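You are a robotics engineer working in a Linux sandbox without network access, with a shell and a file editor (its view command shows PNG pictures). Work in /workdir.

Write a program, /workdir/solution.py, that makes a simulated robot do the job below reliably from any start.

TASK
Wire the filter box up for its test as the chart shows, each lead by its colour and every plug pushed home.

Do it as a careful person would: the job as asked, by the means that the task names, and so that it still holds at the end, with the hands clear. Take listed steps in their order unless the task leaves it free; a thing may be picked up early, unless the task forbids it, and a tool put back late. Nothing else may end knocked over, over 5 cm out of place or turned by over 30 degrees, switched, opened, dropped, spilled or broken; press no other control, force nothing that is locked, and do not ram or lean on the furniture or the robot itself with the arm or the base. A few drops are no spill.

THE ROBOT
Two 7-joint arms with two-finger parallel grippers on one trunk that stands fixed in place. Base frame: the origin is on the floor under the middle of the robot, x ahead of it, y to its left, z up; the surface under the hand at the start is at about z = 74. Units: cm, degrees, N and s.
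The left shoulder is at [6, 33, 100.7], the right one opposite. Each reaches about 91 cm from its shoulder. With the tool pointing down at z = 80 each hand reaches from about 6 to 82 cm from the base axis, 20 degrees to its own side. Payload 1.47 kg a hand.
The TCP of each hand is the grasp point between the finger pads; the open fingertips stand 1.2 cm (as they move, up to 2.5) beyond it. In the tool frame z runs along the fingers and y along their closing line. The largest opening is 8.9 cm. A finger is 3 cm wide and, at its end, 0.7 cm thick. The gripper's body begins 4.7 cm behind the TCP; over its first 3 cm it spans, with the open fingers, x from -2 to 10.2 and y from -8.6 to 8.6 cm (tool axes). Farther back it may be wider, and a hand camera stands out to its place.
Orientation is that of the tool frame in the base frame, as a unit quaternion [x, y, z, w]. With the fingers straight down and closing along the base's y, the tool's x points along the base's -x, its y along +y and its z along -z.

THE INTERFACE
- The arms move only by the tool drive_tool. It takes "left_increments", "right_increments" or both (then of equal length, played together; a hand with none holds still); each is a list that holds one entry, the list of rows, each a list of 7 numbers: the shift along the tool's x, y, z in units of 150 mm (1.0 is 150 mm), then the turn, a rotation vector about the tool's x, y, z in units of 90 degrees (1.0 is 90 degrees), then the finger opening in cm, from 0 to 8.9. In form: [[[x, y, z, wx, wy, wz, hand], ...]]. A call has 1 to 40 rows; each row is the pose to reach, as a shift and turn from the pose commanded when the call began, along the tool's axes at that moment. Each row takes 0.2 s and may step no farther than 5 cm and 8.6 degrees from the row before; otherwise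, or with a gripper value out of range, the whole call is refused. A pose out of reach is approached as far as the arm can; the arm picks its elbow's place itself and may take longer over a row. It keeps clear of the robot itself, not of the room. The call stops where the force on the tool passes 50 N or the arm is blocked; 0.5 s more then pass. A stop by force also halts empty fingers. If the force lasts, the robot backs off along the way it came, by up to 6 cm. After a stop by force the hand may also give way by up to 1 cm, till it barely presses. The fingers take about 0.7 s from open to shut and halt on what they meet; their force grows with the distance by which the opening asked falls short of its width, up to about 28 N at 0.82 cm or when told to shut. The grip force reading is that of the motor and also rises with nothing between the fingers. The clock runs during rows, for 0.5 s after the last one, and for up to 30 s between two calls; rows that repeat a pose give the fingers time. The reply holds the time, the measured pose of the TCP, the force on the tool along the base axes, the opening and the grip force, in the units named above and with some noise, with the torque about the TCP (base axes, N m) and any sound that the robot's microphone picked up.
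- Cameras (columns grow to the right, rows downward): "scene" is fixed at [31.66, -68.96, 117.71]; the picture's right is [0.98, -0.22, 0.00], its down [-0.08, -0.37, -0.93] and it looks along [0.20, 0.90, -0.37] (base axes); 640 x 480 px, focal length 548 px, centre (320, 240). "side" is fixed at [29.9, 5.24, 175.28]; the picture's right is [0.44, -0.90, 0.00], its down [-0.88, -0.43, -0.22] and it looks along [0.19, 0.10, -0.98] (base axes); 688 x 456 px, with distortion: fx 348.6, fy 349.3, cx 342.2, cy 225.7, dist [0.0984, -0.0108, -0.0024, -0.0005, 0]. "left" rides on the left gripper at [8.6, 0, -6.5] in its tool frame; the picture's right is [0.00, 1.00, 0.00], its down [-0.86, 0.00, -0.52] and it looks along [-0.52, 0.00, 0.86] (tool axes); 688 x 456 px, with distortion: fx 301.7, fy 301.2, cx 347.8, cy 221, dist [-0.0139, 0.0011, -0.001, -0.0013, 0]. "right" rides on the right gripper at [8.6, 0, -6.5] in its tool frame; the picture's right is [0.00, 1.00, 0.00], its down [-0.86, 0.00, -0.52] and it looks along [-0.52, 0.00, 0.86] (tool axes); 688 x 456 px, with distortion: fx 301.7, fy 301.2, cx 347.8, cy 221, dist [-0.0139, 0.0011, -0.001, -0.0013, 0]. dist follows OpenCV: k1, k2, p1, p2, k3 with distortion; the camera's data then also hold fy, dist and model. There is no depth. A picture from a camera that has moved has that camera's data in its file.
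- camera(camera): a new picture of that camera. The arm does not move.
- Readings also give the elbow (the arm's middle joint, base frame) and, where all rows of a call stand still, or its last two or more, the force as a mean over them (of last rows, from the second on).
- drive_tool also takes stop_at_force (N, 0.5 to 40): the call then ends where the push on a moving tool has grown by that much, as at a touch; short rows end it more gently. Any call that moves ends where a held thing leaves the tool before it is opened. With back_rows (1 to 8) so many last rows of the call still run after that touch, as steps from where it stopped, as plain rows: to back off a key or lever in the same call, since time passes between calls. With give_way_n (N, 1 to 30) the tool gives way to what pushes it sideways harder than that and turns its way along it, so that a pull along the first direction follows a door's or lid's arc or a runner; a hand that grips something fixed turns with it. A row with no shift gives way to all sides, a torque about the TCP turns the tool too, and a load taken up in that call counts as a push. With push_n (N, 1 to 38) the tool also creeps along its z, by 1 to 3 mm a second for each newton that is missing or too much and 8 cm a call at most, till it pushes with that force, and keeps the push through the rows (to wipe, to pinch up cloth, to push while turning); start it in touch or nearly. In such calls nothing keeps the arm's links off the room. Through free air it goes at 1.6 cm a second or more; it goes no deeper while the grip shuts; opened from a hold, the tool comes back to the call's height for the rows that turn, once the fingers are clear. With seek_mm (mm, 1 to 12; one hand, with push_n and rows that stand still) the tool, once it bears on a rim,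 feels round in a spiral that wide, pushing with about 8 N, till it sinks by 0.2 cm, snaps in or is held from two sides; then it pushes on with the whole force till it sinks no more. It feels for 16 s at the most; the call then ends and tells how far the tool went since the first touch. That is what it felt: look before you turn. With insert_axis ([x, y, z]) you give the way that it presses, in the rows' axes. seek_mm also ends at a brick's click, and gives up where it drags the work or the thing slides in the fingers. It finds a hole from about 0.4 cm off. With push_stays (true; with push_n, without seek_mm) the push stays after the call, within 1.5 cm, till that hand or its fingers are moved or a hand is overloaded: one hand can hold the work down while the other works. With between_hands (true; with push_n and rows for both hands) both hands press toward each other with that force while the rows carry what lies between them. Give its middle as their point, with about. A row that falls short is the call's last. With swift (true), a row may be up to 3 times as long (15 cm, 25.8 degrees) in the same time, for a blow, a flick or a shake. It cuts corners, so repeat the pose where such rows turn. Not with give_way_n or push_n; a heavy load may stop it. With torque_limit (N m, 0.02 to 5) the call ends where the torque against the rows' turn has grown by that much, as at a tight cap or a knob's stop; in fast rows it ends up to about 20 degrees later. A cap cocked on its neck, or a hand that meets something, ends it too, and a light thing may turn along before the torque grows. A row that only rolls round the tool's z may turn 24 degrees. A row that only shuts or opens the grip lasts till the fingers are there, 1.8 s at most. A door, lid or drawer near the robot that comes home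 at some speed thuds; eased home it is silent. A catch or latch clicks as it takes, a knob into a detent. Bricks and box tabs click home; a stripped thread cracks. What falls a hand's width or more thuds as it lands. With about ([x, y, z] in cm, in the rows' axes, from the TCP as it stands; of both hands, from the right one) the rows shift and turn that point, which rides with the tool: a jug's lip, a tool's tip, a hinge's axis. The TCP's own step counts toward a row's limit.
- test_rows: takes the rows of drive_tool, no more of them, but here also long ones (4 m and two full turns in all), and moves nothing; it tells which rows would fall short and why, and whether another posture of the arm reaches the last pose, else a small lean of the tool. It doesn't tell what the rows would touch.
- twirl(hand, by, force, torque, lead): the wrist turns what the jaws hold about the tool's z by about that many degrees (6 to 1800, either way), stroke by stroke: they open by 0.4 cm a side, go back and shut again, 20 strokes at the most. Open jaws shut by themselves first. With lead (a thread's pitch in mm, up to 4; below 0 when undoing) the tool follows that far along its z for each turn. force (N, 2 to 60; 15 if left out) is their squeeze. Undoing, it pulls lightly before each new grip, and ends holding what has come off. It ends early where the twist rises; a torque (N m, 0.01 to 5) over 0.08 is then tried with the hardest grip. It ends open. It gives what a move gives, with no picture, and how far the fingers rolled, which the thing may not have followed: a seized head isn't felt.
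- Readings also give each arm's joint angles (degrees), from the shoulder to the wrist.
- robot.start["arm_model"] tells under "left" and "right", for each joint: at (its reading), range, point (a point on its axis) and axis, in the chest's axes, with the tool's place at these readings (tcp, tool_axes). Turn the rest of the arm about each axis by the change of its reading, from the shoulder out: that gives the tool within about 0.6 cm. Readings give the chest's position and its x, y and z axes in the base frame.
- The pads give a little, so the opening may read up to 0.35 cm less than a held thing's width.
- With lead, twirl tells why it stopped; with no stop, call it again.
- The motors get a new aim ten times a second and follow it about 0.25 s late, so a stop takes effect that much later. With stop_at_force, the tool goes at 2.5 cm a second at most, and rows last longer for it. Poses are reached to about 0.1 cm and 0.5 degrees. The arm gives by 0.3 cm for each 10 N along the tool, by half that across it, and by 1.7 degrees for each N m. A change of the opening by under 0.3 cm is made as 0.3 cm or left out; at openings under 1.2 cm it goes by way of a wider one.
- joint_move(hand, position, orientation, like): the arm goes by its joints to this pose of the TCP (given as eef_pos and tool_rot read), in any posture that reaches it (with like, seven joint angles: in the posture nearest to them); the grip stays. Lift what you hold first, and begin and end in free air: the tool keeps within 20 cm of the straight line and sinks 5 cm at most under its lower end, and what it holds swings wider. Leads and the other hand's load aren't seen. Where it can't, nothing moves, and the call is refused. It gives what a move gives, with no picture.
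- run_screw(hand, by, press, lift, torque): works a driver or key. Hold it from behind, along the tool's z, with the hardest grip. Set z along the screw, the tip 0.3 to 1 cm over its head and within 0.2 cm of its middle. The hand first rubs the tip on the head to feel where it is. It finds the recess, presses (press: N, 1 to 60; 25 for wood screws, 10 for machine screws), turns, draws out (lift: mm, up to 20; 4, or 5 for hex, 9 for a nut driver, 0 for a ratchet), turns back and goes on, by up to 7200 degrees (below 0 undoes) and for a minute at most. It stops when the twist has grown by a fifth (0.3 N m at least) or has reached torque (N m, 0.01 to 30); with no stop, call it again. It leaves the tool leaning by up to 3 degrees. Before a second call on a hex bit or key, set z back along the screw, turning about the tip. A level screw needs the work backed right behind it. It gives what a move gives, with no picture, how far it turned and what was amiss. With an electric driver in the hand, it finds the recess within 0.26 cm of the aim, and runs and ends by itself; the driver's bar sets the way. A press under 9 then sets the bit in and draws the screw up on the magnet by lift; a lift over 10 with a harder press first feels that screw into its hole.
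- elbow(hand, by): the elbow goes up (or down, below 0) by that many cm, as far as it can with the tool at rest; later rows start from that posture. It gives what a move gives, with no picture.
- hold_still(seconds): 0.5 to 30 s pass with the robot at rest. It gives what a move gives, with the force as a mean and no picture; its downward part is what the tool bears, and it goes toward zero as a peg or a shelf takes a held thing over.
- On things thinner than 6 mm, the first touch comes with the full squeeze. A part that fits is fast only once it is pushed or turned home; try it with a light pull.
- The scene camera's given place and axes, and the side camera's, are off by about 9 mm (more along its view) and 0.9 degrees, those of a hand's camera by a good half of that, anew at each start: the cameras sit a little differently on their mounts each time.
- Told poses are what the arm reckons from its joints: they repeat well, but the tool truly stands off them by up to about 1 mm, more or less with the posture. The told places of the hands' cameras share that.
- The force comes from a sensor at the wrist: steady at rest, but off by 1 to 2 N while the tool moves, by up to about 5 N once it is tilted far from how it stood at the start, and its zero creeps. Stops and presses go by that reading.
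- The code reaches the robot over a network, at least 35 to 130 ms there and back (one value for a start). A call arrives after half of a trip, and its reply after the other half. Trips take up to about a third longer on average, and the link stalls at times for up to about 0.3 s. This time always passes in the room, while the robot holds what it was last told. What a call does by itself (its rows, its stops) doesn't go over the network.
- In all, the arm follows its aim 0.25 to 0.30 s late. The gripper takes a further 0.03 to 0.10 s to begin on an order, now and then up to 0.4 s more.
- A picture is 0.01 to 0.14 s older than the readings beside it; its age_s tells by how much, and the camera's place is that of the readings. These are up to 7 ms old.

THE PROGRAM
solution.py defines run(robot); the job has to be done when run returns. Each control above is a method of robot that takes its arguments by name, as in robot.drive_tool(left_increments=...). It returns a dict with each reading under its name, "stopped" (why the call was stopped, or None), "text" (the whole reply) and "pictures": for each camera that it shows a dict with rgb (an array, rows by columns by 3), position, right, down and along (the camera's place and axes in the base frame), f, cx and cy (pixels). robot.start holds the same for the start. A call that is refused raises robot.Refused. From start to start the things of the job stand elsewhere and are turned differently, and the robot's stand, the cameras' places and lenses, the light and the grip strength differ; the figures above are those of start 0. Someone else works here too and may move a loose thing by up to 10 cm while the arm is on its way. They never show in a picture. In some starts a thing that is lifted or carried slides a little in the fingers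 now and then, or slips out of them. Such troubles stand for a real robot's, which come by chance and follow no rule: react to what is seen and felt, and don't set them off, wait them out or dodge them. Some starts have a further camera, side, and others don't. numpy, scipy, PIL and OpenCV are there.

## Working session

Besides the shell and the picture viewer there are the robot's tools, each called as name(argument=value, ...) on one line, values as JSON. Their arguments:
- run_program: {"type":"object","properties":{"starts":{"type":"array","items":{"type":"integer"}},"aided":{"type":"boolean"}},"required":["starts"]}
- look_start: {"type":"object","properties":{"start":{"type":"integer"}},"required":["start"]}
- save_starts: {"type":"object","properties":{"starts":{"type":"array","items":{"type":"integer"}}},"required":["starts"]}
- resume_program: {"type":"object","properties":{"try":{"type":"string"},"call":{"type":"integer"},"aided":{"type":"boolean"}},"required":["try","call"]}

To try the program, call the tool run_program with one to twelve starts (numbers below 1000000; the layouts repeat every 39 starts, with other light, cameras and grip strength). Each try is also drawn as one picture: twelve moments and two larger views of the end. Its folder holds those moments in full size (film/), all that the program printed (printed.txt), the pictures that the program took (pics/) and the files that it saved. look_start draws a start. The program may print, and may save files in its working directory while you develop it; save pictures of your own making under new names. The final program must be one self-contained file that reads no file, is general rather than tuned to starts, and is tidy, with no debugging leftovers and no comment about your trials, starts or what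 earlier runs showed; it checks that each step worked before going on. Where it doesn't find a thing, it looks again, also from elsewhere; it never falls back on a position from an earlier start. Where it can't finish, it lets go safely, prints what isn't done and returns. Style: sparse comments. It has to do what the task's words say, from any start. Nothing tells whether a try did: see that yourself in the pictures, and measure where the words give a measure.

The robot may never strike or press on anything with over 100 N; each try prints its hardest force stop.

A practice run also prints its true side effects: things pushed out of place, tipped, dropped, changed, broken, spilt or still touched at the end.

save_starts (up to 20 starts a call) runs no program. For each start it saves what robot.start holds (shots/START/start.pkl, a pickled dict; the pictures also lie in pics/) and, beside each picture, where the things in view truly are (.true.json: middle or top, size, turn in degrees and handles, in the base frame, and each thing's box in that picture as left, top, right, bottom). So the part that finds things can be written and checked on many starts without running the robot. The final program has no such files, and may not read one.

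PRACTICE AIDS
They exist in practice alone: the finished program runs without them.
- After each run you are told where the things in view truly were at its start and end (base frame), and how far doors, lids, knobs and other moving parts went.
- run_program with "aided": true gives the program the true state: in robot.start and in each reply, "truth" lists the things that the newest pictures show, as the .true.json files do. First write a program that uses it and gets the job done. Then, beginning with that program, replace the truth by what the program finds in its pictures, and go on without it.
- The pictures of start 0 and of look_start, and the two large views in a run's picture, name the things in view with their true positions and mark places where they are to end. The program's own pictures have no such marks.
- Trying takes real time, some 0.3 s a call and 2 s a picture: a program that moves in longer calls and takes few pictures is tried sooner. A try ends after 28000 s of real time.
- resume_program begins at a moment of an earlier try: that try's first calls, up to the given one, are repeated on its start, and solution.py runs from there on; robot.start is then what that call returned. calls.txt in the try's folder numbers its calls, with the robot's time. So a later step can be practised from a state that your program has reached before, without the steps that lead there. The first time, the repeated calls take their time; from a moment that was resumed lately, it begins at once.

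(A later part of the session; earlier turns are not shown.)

run_program(starts=[50001,50002,50003,50004,50005,50006,50007,50008,50009,50010,50011,50012])

```text
start 50001: the program ran to its end; ended at 533 s after 296 calls; force stops 0; side effects: none; picture: runs/041_start50001/film.png
truly, at the start (base frame, cm): red lead middle [32.2, 21.9, 74.3]; red plug middle [44.4, 18.5, 74.7], turned -122.0 degrees; red plug middle [40.6, 12.4, 74.7], turned -122.0 degrees; yellow lead middle [33.7, -6.3, 74.3]; yellow plug middle [45.0, -0.3, 74.7], turned -77.0 degrees; yellow plug middle [46.6, -7.3, 74.7], turned -77.0 degrees; green lead middle [31.2, -16.5, 74.3]; green plug middle [44.1, -14.9, 74.7], turned -99.0 degrees; green plug middle [42.7, -22.0, 74.7], turned -101.0 degrees; blue lead middle [30.4, -30.0, 74.3]; blue plug middle [43.1, -27.5, 74.7], turned -95.0 degrees; blue plug middle [42.4, -34.7, 74.7], turned -95.0 degrees; power unit middle [57.2, 18.5, 78.2], turned -79.0 degrees; filter box middle [58.0, 4.0, 77.7], turned -90.0 degrees; signal generator middle [56.7, -33.5, 78.7], turned -91.0 degrees; oscilloscope middle [57.5, -14.0, 80.7], turned -90.0 degrees
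truly, at the end (base frame, cm): red lead middle [38.5, 11.5, 76.1]; red plug middle [49.9, 17.1, 78.2], turned -80.0 degrees; red plug middle [50.7, 8.8, 78.2], turned -90.0 degrees; yellow lead middle [38.9, -2.4, 75.9]; yellow plug middle [50.9, 4.0, 78.2], turned -90.0 degrees; yellow plug middle [50.8, -8.4, 78.2], turned -90.0 degrees; green lead middle [40.6, -14.8, 76.1]; green plug middle [50.9, -0.8, 78.2], turned -90.0 degrees; green plug middle [50.0, -29.4, 78.2], turned -91.0 degrees; blue lead middle [38.6, -27.6, 76.1]; blue plug middle [50.8, -19.6, 78.2], turned -90.0 degrees; blue plug middle [49.9, -36.4, 78.2], turned -91.0 degrees; signal generator middle [56.7, -33.5, 78.7], turned -91.0 degrees; filter box middle [58.1, 4.0, 77.7], turned -90.0 degrees; oscilloscope middle [57.6, -14.0, 80.7], turned -90.0 degrees; power unit middle [57.2, 18.5, 78.2], turned -80.0 degrees

start 50002: the program ran to its end; ended at 630 s after 332 calls; force stops 0; side effects: none; picture: runs/041_start50002/film.png
truly, at the start (base frame, cm): red lead middle [25.5, 11.8, 74.4]; red plug middle [38.5, 11.1, 74.7], turned -110.0 degrees; red plug middle [35.4, 4.5, 74.7], turned -106.0 degrees; yellow lead middle [33.5, 5.7, 74.3]; yellow plug middle [46.4, 6.8, 74.7], turned -101.0 degrees; yellow plug middle [45.0, -0.3, 74.7], turned -101.0 degrees; green lead middle [29.0, -12.4, 74.3]; green plug middle [39.9, -5.4, 74.7], turned -74.0 degrees; green plug middle [41.9, -12.3, 74.7], turned -74.0 degrees; blue lead middle [26.8, -22.6, 74.3]; blue plug middle [39.7, -21.3, 74.7], turned -101.0 degrees; blue plug middle [38.3, -28.4, 74.7], turned -101.0 degrees; filter box middle [58.0, 9.0, 77.7], turned -90.0 degrees; power unit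 middle [58.0, 21.5, 78.2], turned -90.0 degrees; signal generator middle [57.5, -27.5, 78.7], turned -90.0 degrees; oscilloscope middle [57.5, -9.0, 80.7], turned -90.0 degrees
truly, at the end (base frame, cm): red lead middle [46.3, 25.0, 75.9]; red plug middle [50.7, 21.5, 78.2], turned -90.0 degrees; red plug middle [50.7, 13.8, 78.2], turned -90.0 degrees; yellow lead middle [38.9, 2.9, 76.0]; yellow plug middle [50.9, 9.0, 78.2], turned -90.0 degrees; yellow plug middle [50.8, -3.4, 78.2], turned -90.0 degrees; green lead middle [40.7, -9.6, 76.5]; green plug middle [50.9, 4.2, 78.2], turned -90.0 degrees; green plug middle [50.9, -23.5, 78.2], turned -90.0 degrees; blue lead middle [39.0, -22.4, 76.0]; blue plug middle [50.8, -14.6, 78.2], turned -90.0 degrees; blue plug middle [50.8, -30.5, 78.2], turned -90.0 degrees; signal generator middle [57.6, -27.5, 78.7], turned -90.0 degrees; filter box middle [58.1, 9.0, 77.7], turned -90.0 degrees; oscilloscope middle [57.6, -9.0, 80.7], turned -90.0 degrees; power unit middle [58.1, 21.5, 78.2], turned -90.0 degrees

start 50003: the program ran to its end; ended at 549 s after 312 calls; force stops 0; side effects: none; picture: runs/041_start50003/film.png
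truly, at the start (base frame, cm): red lead middle [40.4, 12.9, 74.3]; red plug middle [51.2, 19.5, 74.7], turned -75.0 degrees; red plug middle [53.0, 12.6, 74.7], turned -75.0 degrees; yellow lead middle [41.9, -11.1, 74.4]; yellow plug middle [50.5, -2.0, 74.7], turned -64.0 degrees; yellow plug middle [54.9, -8.0, 74.7], turned -62.0 degrees; green lead middle [34.4, -13.0, 74.3]; green plug middle [46.9, -10.7, 74.7], turned -95.0 degrees; green plug middle [46.6, -17.7, 74.7], turned -94.0 degrees; blue lead middle [37.0, -26.1, 74.3]; blue plug middle [49.7, -24.1, 74.7], turned -97.0 degrees; blue plug middle [48.9, -31.2, 74.7], turned -97.0 degrees; power unit middle [67.6, 17.1, 78.2], turned -90.0 degrees; filter box middle [68.0, 4.0, 77.7], turned -90.0 degrees; signal generator middle [67.5, -32.5, 78.7], turned -90.0 degrees; oscilloscope middle [67.5, -14.0, 80.7], turned -90.0 degrees
truly, at the end (base frame, cm): red lead middle [48.5, 12.5, 76.3]; red plug middle [60.1, 17.2, 78.3], turned -91.0 degrees; red plug middle [60.7, 8.8, 78.2], turned -89.0 degrees; yellow lead middle [48.9, -2.5, 76.0]; yellow plug middle [60.9, 4.0, 78.2], turned -90.0 degrees; yellow plug middle [60.9, -8.4, 78.2], turned -91.0 degrees; green lead middle [50.7, -14.6, 76.5]; green plug middle [60.9, -0.8, 78.2], turned -90.0 degrees; green plug middle [60.9, -28.4, 78.2], turned -91.0 degrees; blue lead middle [49.1, -27.3, 76.0]; blue plug middle [60.9, -19.6, 78.2], turned -90.0 degrees; blue plug middle [60.8, -35.5, 78.2], turned -90.0 degrees; signal generator middle [67.6, -32.5, 78.7], turned -90.0 degrees; filter box middle [68.1, 4.0, 77.7], turned -90.0 degrees; power unit middle [67.6, 17.1, 78.2], turned -91.0 degrees; oscilloscope middle [67.6, -14.0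, 80.7], turned -90.0 degrees

start 50004: the program ran to its end; ended at 487 s after 277 calls; force stops 0; side effects: none; picture: runs/041_start50004/film.png
truly, at the start (base frame, cm): red lead middle [33.6, 24.2, 74.3]; red plug middle [45.3, 29.1, 74.7], turned -84.0 degrees; red plug middle [46.0, 21.9, 74.7], turned -84.0 degrees; yellow lead middle [34.8, 4.9, 74.3]; yellow plug middle [47.2, 8.7, 74.7], turned -90.0 degrees; yellow plug middle [47.2, 1.5, 74.7], turned -90.0 degrees; green lead middle [36.5, -9.1, 74.3]; green plug middle [47.9, -3.2, 74.7], turned -79.0 degrees; green plug middle [49.4, -10.2, 74.7], turned -79.0 degrees; blue lead middle [27.7, -22.1, 74.2]; blue plug middle [40.1, -18.5, 74.7], turned -90.0 degrees; blue plug middle [40.1, -25.7, 74.7], turned -90.0 degrees; power unit middle [63.0, 26.5, 78.2], turned -90.0 degrees; filter box middle [63.0, 14.0, 77.7], turned -90.0 degrees; oscilloscope middle [62.5, -4.0, 80.7], turned -90.0 degrees; signal generator middle [62.5, -22.5, 78.7], turned -90.0 degrees
truly, at the end (base frame, cm): red lead middle [43.7, 22.2, 76.1]; red plug middle [55.6, 26.5, 78.2], turned -90.0 degrees; red plug middle [55.7, 18.8, 78.2], turned -90.0 degrees; yellow lead middle [43.9, 7.6, 76.0]; yellow plug middle [55.9, 14.0, 78.2], turned -90.0 degrees; yellow plug middle [55.9, 1.6, 78.2], turned -90.0 degrees; green lead middle [45.8, -4.5, 76.2]; green plug middle [55.9, 9.2, 78.2], turned -90.0 degrees; green plug middle [55.9, -18.5, 78.2], turned -91.0 degrees; blue lead middle [44.0, -17.6, 76.1]; blue plug middle [55.8, -9.6, 78.2], turned -90.0 degrees; blue plug middle [55.8, -25.5, 78.2], turned -90.0 degrees; signal generator middle [62.6, -22.5, 78.7], turned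 -90.0 degrees; filter box middle [63.1, 14.0, 77.7], turned -90.0 degrees; oscilloscope middle [62.6, -4.0, 80.7], turned -90.0 degrees; power unit middle [63.0, 26.5, 78.2], turned -90.0 degrees

start 50005: the program ran to its end; ended at 565 s after 306 calls; force stops 0; side effects: none; picture: runs/041_start50005/film.png
truly, at the start (base frame, cm): red lead middle [35.3, 20.3, 74.3]; red plug middle [48.0, 20.0, 74.7], turned -108.0 degrees; red plug middle [45.8, 13.1, 74.7], turned -108.0 degrees; yellow lead middle [34.9, 6.8, 74.3]; yellow plug middle [47.5, 4.2, 74.7], turned -118.0 degrees; yellow plug middle [44.1, -2.2, 74.7], turned -118.0 degrees; green lead middle [33.7, -14.0, 74.4]; green plug middle [44.9, -8.0, 74.7], turned -78.0 degrees; green plug middle [46.6, -14.9, 74.7], turned -78.0 degrees; blue lead middle [30.7, -18.4, 74.4]; blue plug middle [43.6, -22.0, 74.7], turned -119.0 degrees; blue plug middle [39.0, -27.5, 74.7], turned -119.0 degrees; oscilloscope middle [62.5, -9.0, 80.7], turned -90.0 degrees; filter box middle [63.0, 9.0, 77.7], turned -90.0 degrees; power unit middle [63.0, 21.5, 78.2], turned -90.0 degrees; signal generator middle [62.5, -27.5, 78.7], turned -90.0 degrees
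truly, at the end (base frame, cm): red lead middle [43.7, 17.3, 76.1]; red plug middle [55.6, 21.5, 78.2], turned -90.0 degrees; red plug middle [55.7, 13.9, 78.2], turned -90.0 degrees; yellow lead middle [43.9, 2.6, 76.0]; yellow plug middle [55.9, 9.1, 78.2], turned -90.0 degrees; yellow plug middle [55.9, -3.4, 78.2], turned -90.0 degrees; green lead middle [45.7, -9.7, 76.5]; green plug middle [55.9, 4.3, 78.2], turned -90.0 degrees; green plug middle [55.9, -23.5, 78.2], turned -90.0 degrees; blue lead middle [44.1, -22.4, 76.0]; blue plug middle [55.9, -14.6, 78.2], turned -90.0 degrees; blue plug middle [55.9, -30.5, 78.2], turned -90.0 degrees; signal generator middle [62.6, -27.5, 78.7], turned -90.0 degrees; filter box middle [63.1, 9.1, 77.7], turned -90.0 degrees; oscilloscope middle [62.6, -9.0, 80.7], turned -90.0 degrees; power unit middle [63.0, 21.5, 78.2], turned -90.0 degrees

start 50006: the program ran to its end; ended at 477 s after 262 calls; force stops 0; side effects: none; picture: runs/041_start50006/film.png
truly, at the start (base frame, cm): red lead middle [33.8, 11.8, 74.4]; red plug middle [46.1, 16.9, 74.7], turned -80.0 degrees; red plug middle [45.4, 10.3, 74.7], turned -76.0 degrees; yellow lead middle [38.5, 2.3, 74.4]; yellow plug middle [51.3, 0.6, 74.7], turned -114.0 degrees; yellow plug middle [48.4, -6.0, 74.7], turned -115.0 degrees; green lead middle [37.8, -19.3, 74.3]; green plug middle [50.7, -18.5, 74.7], turned -103.0 degrees; green plug middle [49.1, -25.5, 74.7], turned -103.0 degrees; blue lead middle [32.5, -38.5, 74.3]; blue plug middle [44.0, -32.6, 74.7], turned -79.0 degrees; blue plug middle [45.4, -39.7, 74.7], turned -79.0 degrees; power unit middle [62.0, 17.4, 78.2], turned -87.0 degrees; filter box middle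 [63.0, 4.0, 77.7], turned -90.0 degrees; oscilloscope middle [62.5, -14.0, 80.7], turned -90.0 degrees
truly, at the end (base frame, cm): red lead middle [43.6, 10.6, 76.1]; red plug middle [54.8, 17.0, 78.2], turned -88.0 degrees; red plug middle [55.7, 8.8, 78.2], turned -90.0 degrees; yellow lead middle [44.2, -0.2, 76.1]; yellow plug middle [55.9, 4.0, 78.2], turned -90.0 degrees; yellow plug middle [55.9, -8.4, 78.2], turned -90.0 degrees; green lead middle [45.8, -14.6, 76.2]; green plug middle [55.9, -0.8, 78.2], turned -90.0 degrees; green plug middle [55.9, -28.5, 78.2], turned -90.0 degrees; blue lead middle [44.1, -27.6, 76.1]; blue plug middle [55.9, -19.6, 78.2], turned -90.0 degrees; blue plug middle [55.9, -35.5, 78.2], turned -90.0 degrees; signal generator middle [62.6, -32.5, 78.7], turned -90.0 degrees; filter box middle [63.1, 4.0, 77.7], turned -90.0 degrees; power unit middle [62.2, 17.3, 78.2], turned -87.0 degrees; oscilloscope middle [62.6, -14.0, 80.7], turned -90.0 degrees

start 50007: the program ran to its end; ended at 516 s after 273 calls; force stops 0; side effects: none; picture: runs/041_start50007/film.png
truly, at the start (base frame, cm): red lead middle [37.0, 29.0, 74.3]; red plug middle [48.9, 33.5, 74.7], turned -86.0 degrees; red plug middle [49.4, 26.4, 74.7], turned -86.0 degrees; yellow lead middle [32.2, 13.0, 74.4]; yellow plug middle [43.1, 20.7, 74.7], turned -69.0 degrees; yellow plug middle [44.5, 13.9, 74.7], turned -70.0 degrees; green lead middle [34.0, 5.6, 74.4]; green plug middle [46.7, 7.5, 74.7], turned -97.0 degrees; green plug middle [45.9, 0.3, 74.7], turned -99.0 degrees; blue lead middle [24.9, -10.3, 74.0]; blue plug middle [37.7, -10.3, 74.7], turned -106.0 degrees; blue plug middle [35.7, -17.2, 74.7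], turned -106.0 degrees; power unit middle [60.9, 33.5, 78.2], turned -77.0 degrees; signal generator middle [62.5, -17.5, 78.7], turned -90.0 degrees; filter box middle [63.0, 19.0, 77.7], turned -90.0 degrees; oscilloscope middle [62.5, 1.0, 80.7], turned -90.0 degrees
truly, at the end (base frame, cm): red lead middle [43.0, 25.6, 76.1]; red plug middle [53.8, 31.8, 78.2], turned -77.0 degrees; red plug middle [55.7, 23.8, 78.2], turned -90.0 degrees; yellow lead middle [43.8, 12.5, 76.1]; yellow plug middle [55.9, 19.0, 78.2], turned -90.0 degrees; yellow plug middle [55.8, 6.6, 78.2], turned -89.0 degrees; green lead middle [45.8, 0.4, 76.2]; green plug middle [55.9, 14.2, 78.2], turned -90.0 degrees; green plug middle [55.9, -13.4, 78.2], turned -90.0 degrees; blue lead middle [44.0, -12.4, 76.0]; blue plug middle [55.8, -4.6, 78.2], turned -90.0 degrees; blue plug middle [55.8, -20.4, 78.2], turned -90.0 degrees; power unit middle [61.0, 33.5, 78.2], turned -77.0 degrees; signal generator middle [62.6, -17.5, 78.7], turned -90.0 degrees; filter box middle [63.1, 19.0, 77.7], turned -90.0 degrees; oscilloscope middle [62.6, 1.0, 80.7], turned -90.0 degrees

start 50008: the program ran to its end; ended at 525 s after 276 calls; force stops 0; side effects: none; picture: runs/041_start50008/film.png
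truly, at the start (base frame, cm): red lead middle [48.4, 22.1, 74.3]; red plug middle [61.0, 23.8, 74.7], turned -99.0 degrees; red plug middle [59.9, 16.7, 74.7], turned -99.0 degrees; yellow lead middle [45.8, 1.6, 74.3]; yellow plug middle [56.9, 8.2, 74.7], turned -75.0 degrees; yellow plug middle [58.7, 1.2, 74.7], turned -75.0 degrees; green lead middle [41.3, -10.3, 74.3]; green plug middle [54.2, -9.8, 74.7], turned -104.0 degrees; green plug middle [52.4, -16.8, 74.7], turned -104.0 degrees; blue lead middle [41.6, -25.4, 74.3]; blue plug middle [54.4, -23.9, 74.7], turned -99.0 degrees; blue plug middle [53.3, -31.0, 74.7], turned -99.0 degrees; filter box middle [73.0, 9.0, 77.7], turned -90.0 degrees; power unit middle [73.0, 21.5, 78.2], turned -90.0 degrees; oscilloscope middle [72.5, -9.0, 80.7], turned -90.0 degrees; signal generator middle [72.5, -27.5, 78.7], turned -90.0 degrees
truly, at the end (base frame, cm): red lead middle [53.7, 17.2, 76.2]; red plug middle [65.6, 21.5, 78.3], turned -90.0 degrees; red plug middle [65.7, 13.8, 78.2], turned -90.0 degrees; yellow lead middle [53.9, 2.5, 76.0]; yellow plug middle [65.9, 9.0, 78.2], turned -90.0 degrees; yellow plug middle [65.9, -3.4, 78.2], turned -90.0 degrees; green lead middle [55.7, -9.7, 76.5]; green plug middle [65.9, 4.2, 78.2], turned -89.0 degrees; green plug middle [65.9, -23.5, 78.2], turned -90.0 degrees; blue lead middle [54.1, -22.5, 76.0]; blue plug middle [65.9, -14.6, 78.2], turned -90.0 degrees; blue plug middle [65.9, -30.5, 78.2], turned -90.0 degrees; signal generator middle [72.6, -27.5, 78.7], turned -90.0 degrees; filter box middle [73.1, 9.0, 77.7], turned -90.0 degrees; oscilloscope middle [72.6, -9.0, 80.7], turned -90.0 degrees; power unit middle [73.1, 21.5, 78.2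], turned -90.0 degrees

start 50009: the program ran to its end; ended at 526 s after 289 calls; force stops 0; side effects: none; picture: runs/041_start50009/film.png
truly, at the start (base frame, cm): red lead middle [36.1, 16.4, 74.4]; red plug middle [49.0, 19.1, 74.7], turned -94.0 degrees; red plug middle [47.5, 12.3, 74.7], turned -91.0 degrees; yellow lead middle [33.3, 8.1, 74.4]; yellow plug middle [45.4, 8.1, 74.7], turned -108.0 degrees; yellow plug middle [45.0, 1.4, 74.7], turned -104.0 degrees; green lead middle [32.3, -23.2, 74.3]; green plug middle [40.8, -13.4, 74.7], turned -57.0 degrees; green plug middle [44.7, -19.5, 74.7], turned -57.0 degrees; blue lead middle [38.1, -36.4, 74.3]; blue plug middle [49.7, -30.7, 74.7], turned -80.0 degrees; blue plug middle [50.9, -37.8, 74.7], turned -80.0 degrees; filter box middle [63.0, 4.0, 77.7], turned -90.0 degrees; power unit middle [63.0, 16.5, 78.2], turned -90.0 degrees; oscilloscope middle [62.5, -14.0, 80.7], turned -90.0 degrees; signal generator middle [62.5, -32.5, 78.7], turned -90.0 degrees
truly, at the end (base frame, cm): red lead middle [44.2, 9.9, 76.2]; red plug middle [55.7, 16.5, 78.2], turned -90.0 degrees; red plug middle [55.7, 8.8, 78.2], turned -90.0 degrees; yellow lead middle [44.0, -0.8, 75.9]; yellow plug middle [55.9, 4.0, 78.2], turned -90.0 degrees; yellow plug middle [55.9, -8.4, 78.2], turned -91.0 degrees; green lead middle [45.8, -14.7, 76.1]; green plug middle [55.9, -0.8, 78.2], turned -90.0 degrees; green plug middle [55.9, -28.5, 78.2], turned -90.0 degrees; blue lead middle [44.1, -27.7, 76.1]; blue plug middle [55.8, -19.6, 78.2], turned -90.0 degrees; blue plug middle [55.9, -35.5, 78.2], turned -90.0 degrees; signal generator middle [62.6, -32.5, 78.7], turned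 -90.0 degrees; filter box middle [63.1, 4.0, 77.7], turned -90.0 degrees; oscilloscope middle [62.6, -14.0, 80.7], turned -90.0 degrees; power unit middle [63.1, 16.5, 78.2], turned -90.0 degrees

start 50010: the program ran to its end; ended at 513 s after 291 calls; force stops 0; side effects: none; picture: runs/041_start50010/film.png
truly, at the start (base frame, cm): red lead middle [41.0, 15.0, 74.3]; red plug middle [53.5, 16.9, 74.7], turned -98.0 degrees; red plug middle [52.5, 9.7, 74.7], turned -98.0 degrees; yellow lead middle [43.2, -4.1, 74.3]; yellow plug middle [55.6, -0.7, 74.7], turned -91.0 degrees; yellow plug middle [55.5, -7.9, 74.7], turned -91.0 degrees; green lead middle [43.4, -19.6, 74.3]; green plug middle [54.5, -13.1, 74.7], turned -75.0 degrees; green plug middle [56.3, -20.1, 74.7], turned -81.0 degrees; blue lead middle [41.3, -26.5, 74.4]; blue plug middle [54.1, -27.8, 74.7], turned -106.0 degrees; blue plug middle [52.1, -32.2, 74.7], turned -102.0 degrees; signal generator middle [66.2, -33.5, 78.7], turned -94.0 degrees; power unit middle [68.0, 16.5, 78.2], turned -90.0 degrees; oscilloscope middle [67.5, -14.0, 80.7], turned -90.0 degrees; filter box middle [68.0, 4.0, 77.7], turned -90.0 degrees
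truly, at the end (base frame, cm): red lead middle [48.8, 12.2, 76.2]; red plug middle [60.7, 16.5, 78.2], turned -90.0 degrees; red plug middle [60.7, 8.8, 78.3], turned -90.0 degrees; yellow lead middle [48.9, -2.4, 76.0]; yellow plug middle [60.9, 4.0, 78.2], turned -90.0 degrees; yellow plug middle [60.9, -8.4, 78.2], turned -90.0 degrees; green lead middle [50.5, -14.5, 76.1]; green plug middle [60.9, -0.8, 78.2], turned -90.0 degrees; green plug middle [60.2, -28.9, 78.2], turned -95.0 degrees; blue lead middle [48.7, -26.0, 76.0]; blue plug middle [60.8, -19.6, 78.2], turned -90.0 degrees; blue plug middle [59.6, -35.8, 78.2], turned -95.0 degrees; signal generator middle [66.6, -33.4, 78.7], turned -95.0 degrees; filter box middle [68.1, 4.0, 77.7], turned -90.0 degrees; oscilloscope middle [67.6, -14.0, 80.7], turned -90.0 degrees; power unit middle [68.1, 16.5, 78.2], turned -90.0 degrees

start 50011: the program ran to its end; ended at 509 s after 275 calls; force stops 0; side effects: none; picture: runs/041_start50011/film.png
truly, at the start (base frame, cm): red lead middle [29.0, 27.6, 74.3]; red plug middle [41.4, 25.3, 74.7], turned -117.0 degrees; red plug middle [38.1, 18.9, 74.7], turned -117.0 degrees; yellow lead middle [32.1, 6.8, 74.3]; yellow plug middle [44.6, 9.8, 74.7], turned -93.0 degrees; yellow plug middle [44.3, 2.6, 74.7], turned -93.0 degrees; green lead middle [32.7, -5.5, 74.4]; green plug middle [45.3, -2.7, 74.7], turned -94.0 degrees; green plug middle [44.8, -9.9, 74.7], turned -94.0 degrees; blue lead middle [32.5, -11.4, 74.3]; blue plug middle [44.3, -6.2, 74.7], turned -84.0 degrees; blue plug middle [45.2, -13.4, 74.7], turned -84.0 degrees; power unit middle [56.1, 27.5, 78.2], turned -87.0 degrees; oscilloscope middle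 [57.5, -4.0, 80.7], turned -90.0 degrees; filter box middle [58.0, 14.0, 77.7], turned -90.0 degrees; signal generator middle [57.5, -22.5, 78.7], turned -90.0 degrees
truly, at the end (base frame, cm): red lead middle [37.9, 21.6, 76.1]; red plug middle [48.8, 27.1, 78.2], turned -87.0 degrees; red plug middle [50.7, 18.8, 78.2], turned -90.0 degrees; yellow lead middle [38.9, 7.7, 75.9]; yellow plug middle [50.9, 14.0, 78.2], turned -90.0 degrees; yellow plug middle [50.9, 1.6, 78.2], turned -90.0 degrees; green lead middle [40.8, -4.7, 76.2]; green plug middle [50.9, 9.2, 78.2], turned -90.0 degrees; green plug middle [50.9, -18.4, 78.2], turned -91.0 degrees; blue lead middle [39.0, -17.6, 76.1]; blue plug middle [50.8, -9.6, 78.2], turned -90.0 degrees; blue plug middle [50.8, -25.4, 78.2], turned -91.0 degrees; power unit middle [56.2, 27.5, 78.2], turned -87.0 degrees; signal generator middle [57.6, -22.5, 78.7], turned -90.0 degrees; filter box middle [58.1, 14.0, 77.7], turned -90.0 degrees; oscilloscope middle [57.6, -4.0, 80.7], turned -90.0 degrees

start 50012: the program ran to its end; ended at 531 s after 299 calls; force stops 0; side effects: none; picture: runs/041_start50012/film.png
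truly, at the start (base frame, cm): red lead middle [44.9, 35.8, 74.3]; red plug middle [56.6, 40.6, 74.7], turned -84.0 degrees; red plug middle [57.3, 33.5, 74.7], turned -84.0 degrees; yellow lead middle [48.0, 17.7, 74.3]; yellow plug middle [60.6, 20.4, 74.7], turned -94.0 degrees; yellow plug middle [60.0, 13.2, 74.7], turned -94.0 degrees; green lead middle [48.0, 4.8, 74.3]; green plug middle [60.6, 7.7, 74.7], turned -93.0 degrees; green plug middle [60.2, 0.5, 74.7], turned -93.0 degrees; blue lead middle [40.1, -16.1, 74.3]; blue plug middle [47.5, -5.6, 74.7], turned -51.0 degrees; blue plug middle [52.0, -11.2, 74.7], turned -51.0 degrees; filter box middle [73.0, 24.0, 77.7], turned -90.0 degrees; power unit middle [73.0, 36.5, 78.2], turned -90.0 degrees; oscilloscope middle [72.6, 6.0, 80.7], turned -90.0 degrees
truly, at the end (base frame, cm): red lead middle [53.8, 32.3, 76.2]; red plug middle [65.7, 36.5, 78.2], turned -90.0 degrees; red plug middle [65.7, 28.8, 78.2], turned -90.0 degrees; yellow lead middle [53.9, 18.0, 76.0]; yellow plug middle [65.9, 24.0, 78.2], turned -90.0 degrees; yellow plug middle [65.8, 11.6, 78.2], turned -90.0 degrees; green lead middle [55.8, 5.3, 76.2]; green plug middle [65.9, 19.2, 78.2], turned -90.0 degrees; green plug middle [65.9, -8.5, 78.2], turned -90.0 degrees; blue lead middle [54.0, -7.7, 76.1]; blue plug middle [65.8, 0.4, 78.2], turned -90.0 degrees; blue plug middle [65.9, -15.5, 78.2], turned -90.0 degrees; signal generator middle [72.6, -12.5, 78.7], turned -90.0 degrees; filter box middle [73.1, 24.0, 77.7], turned -90.0 degrees; oscilloscope middle [72.6, 6.0, 80.7], turned -90.0 degrees; power unit middle [73.1, 36.5, 78.2], turned -90.0 degrees
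```

```bash
cd /workdir && md5sum solution.py tmp/final_a.py && wc -l solution.py && ls runs | tail -14 && ls runs/041_start50003
```

```text
305407434afc76db6fd4ade8da6da28f  solution.py
305407434afc76db6fd4ade8da6da28f  tmp/final_a.py
1640 solution.py
040_start3012
040_start3013
041_start50001
041_start50002
041_start50003
041_start50004
041_start50005
041_start50006
041_start50007
041_start50008
041_start50009
041_start50010
041_start50011
041_start50012
calls.txt
film
film.png
pics
printed.txt
solution.py
```

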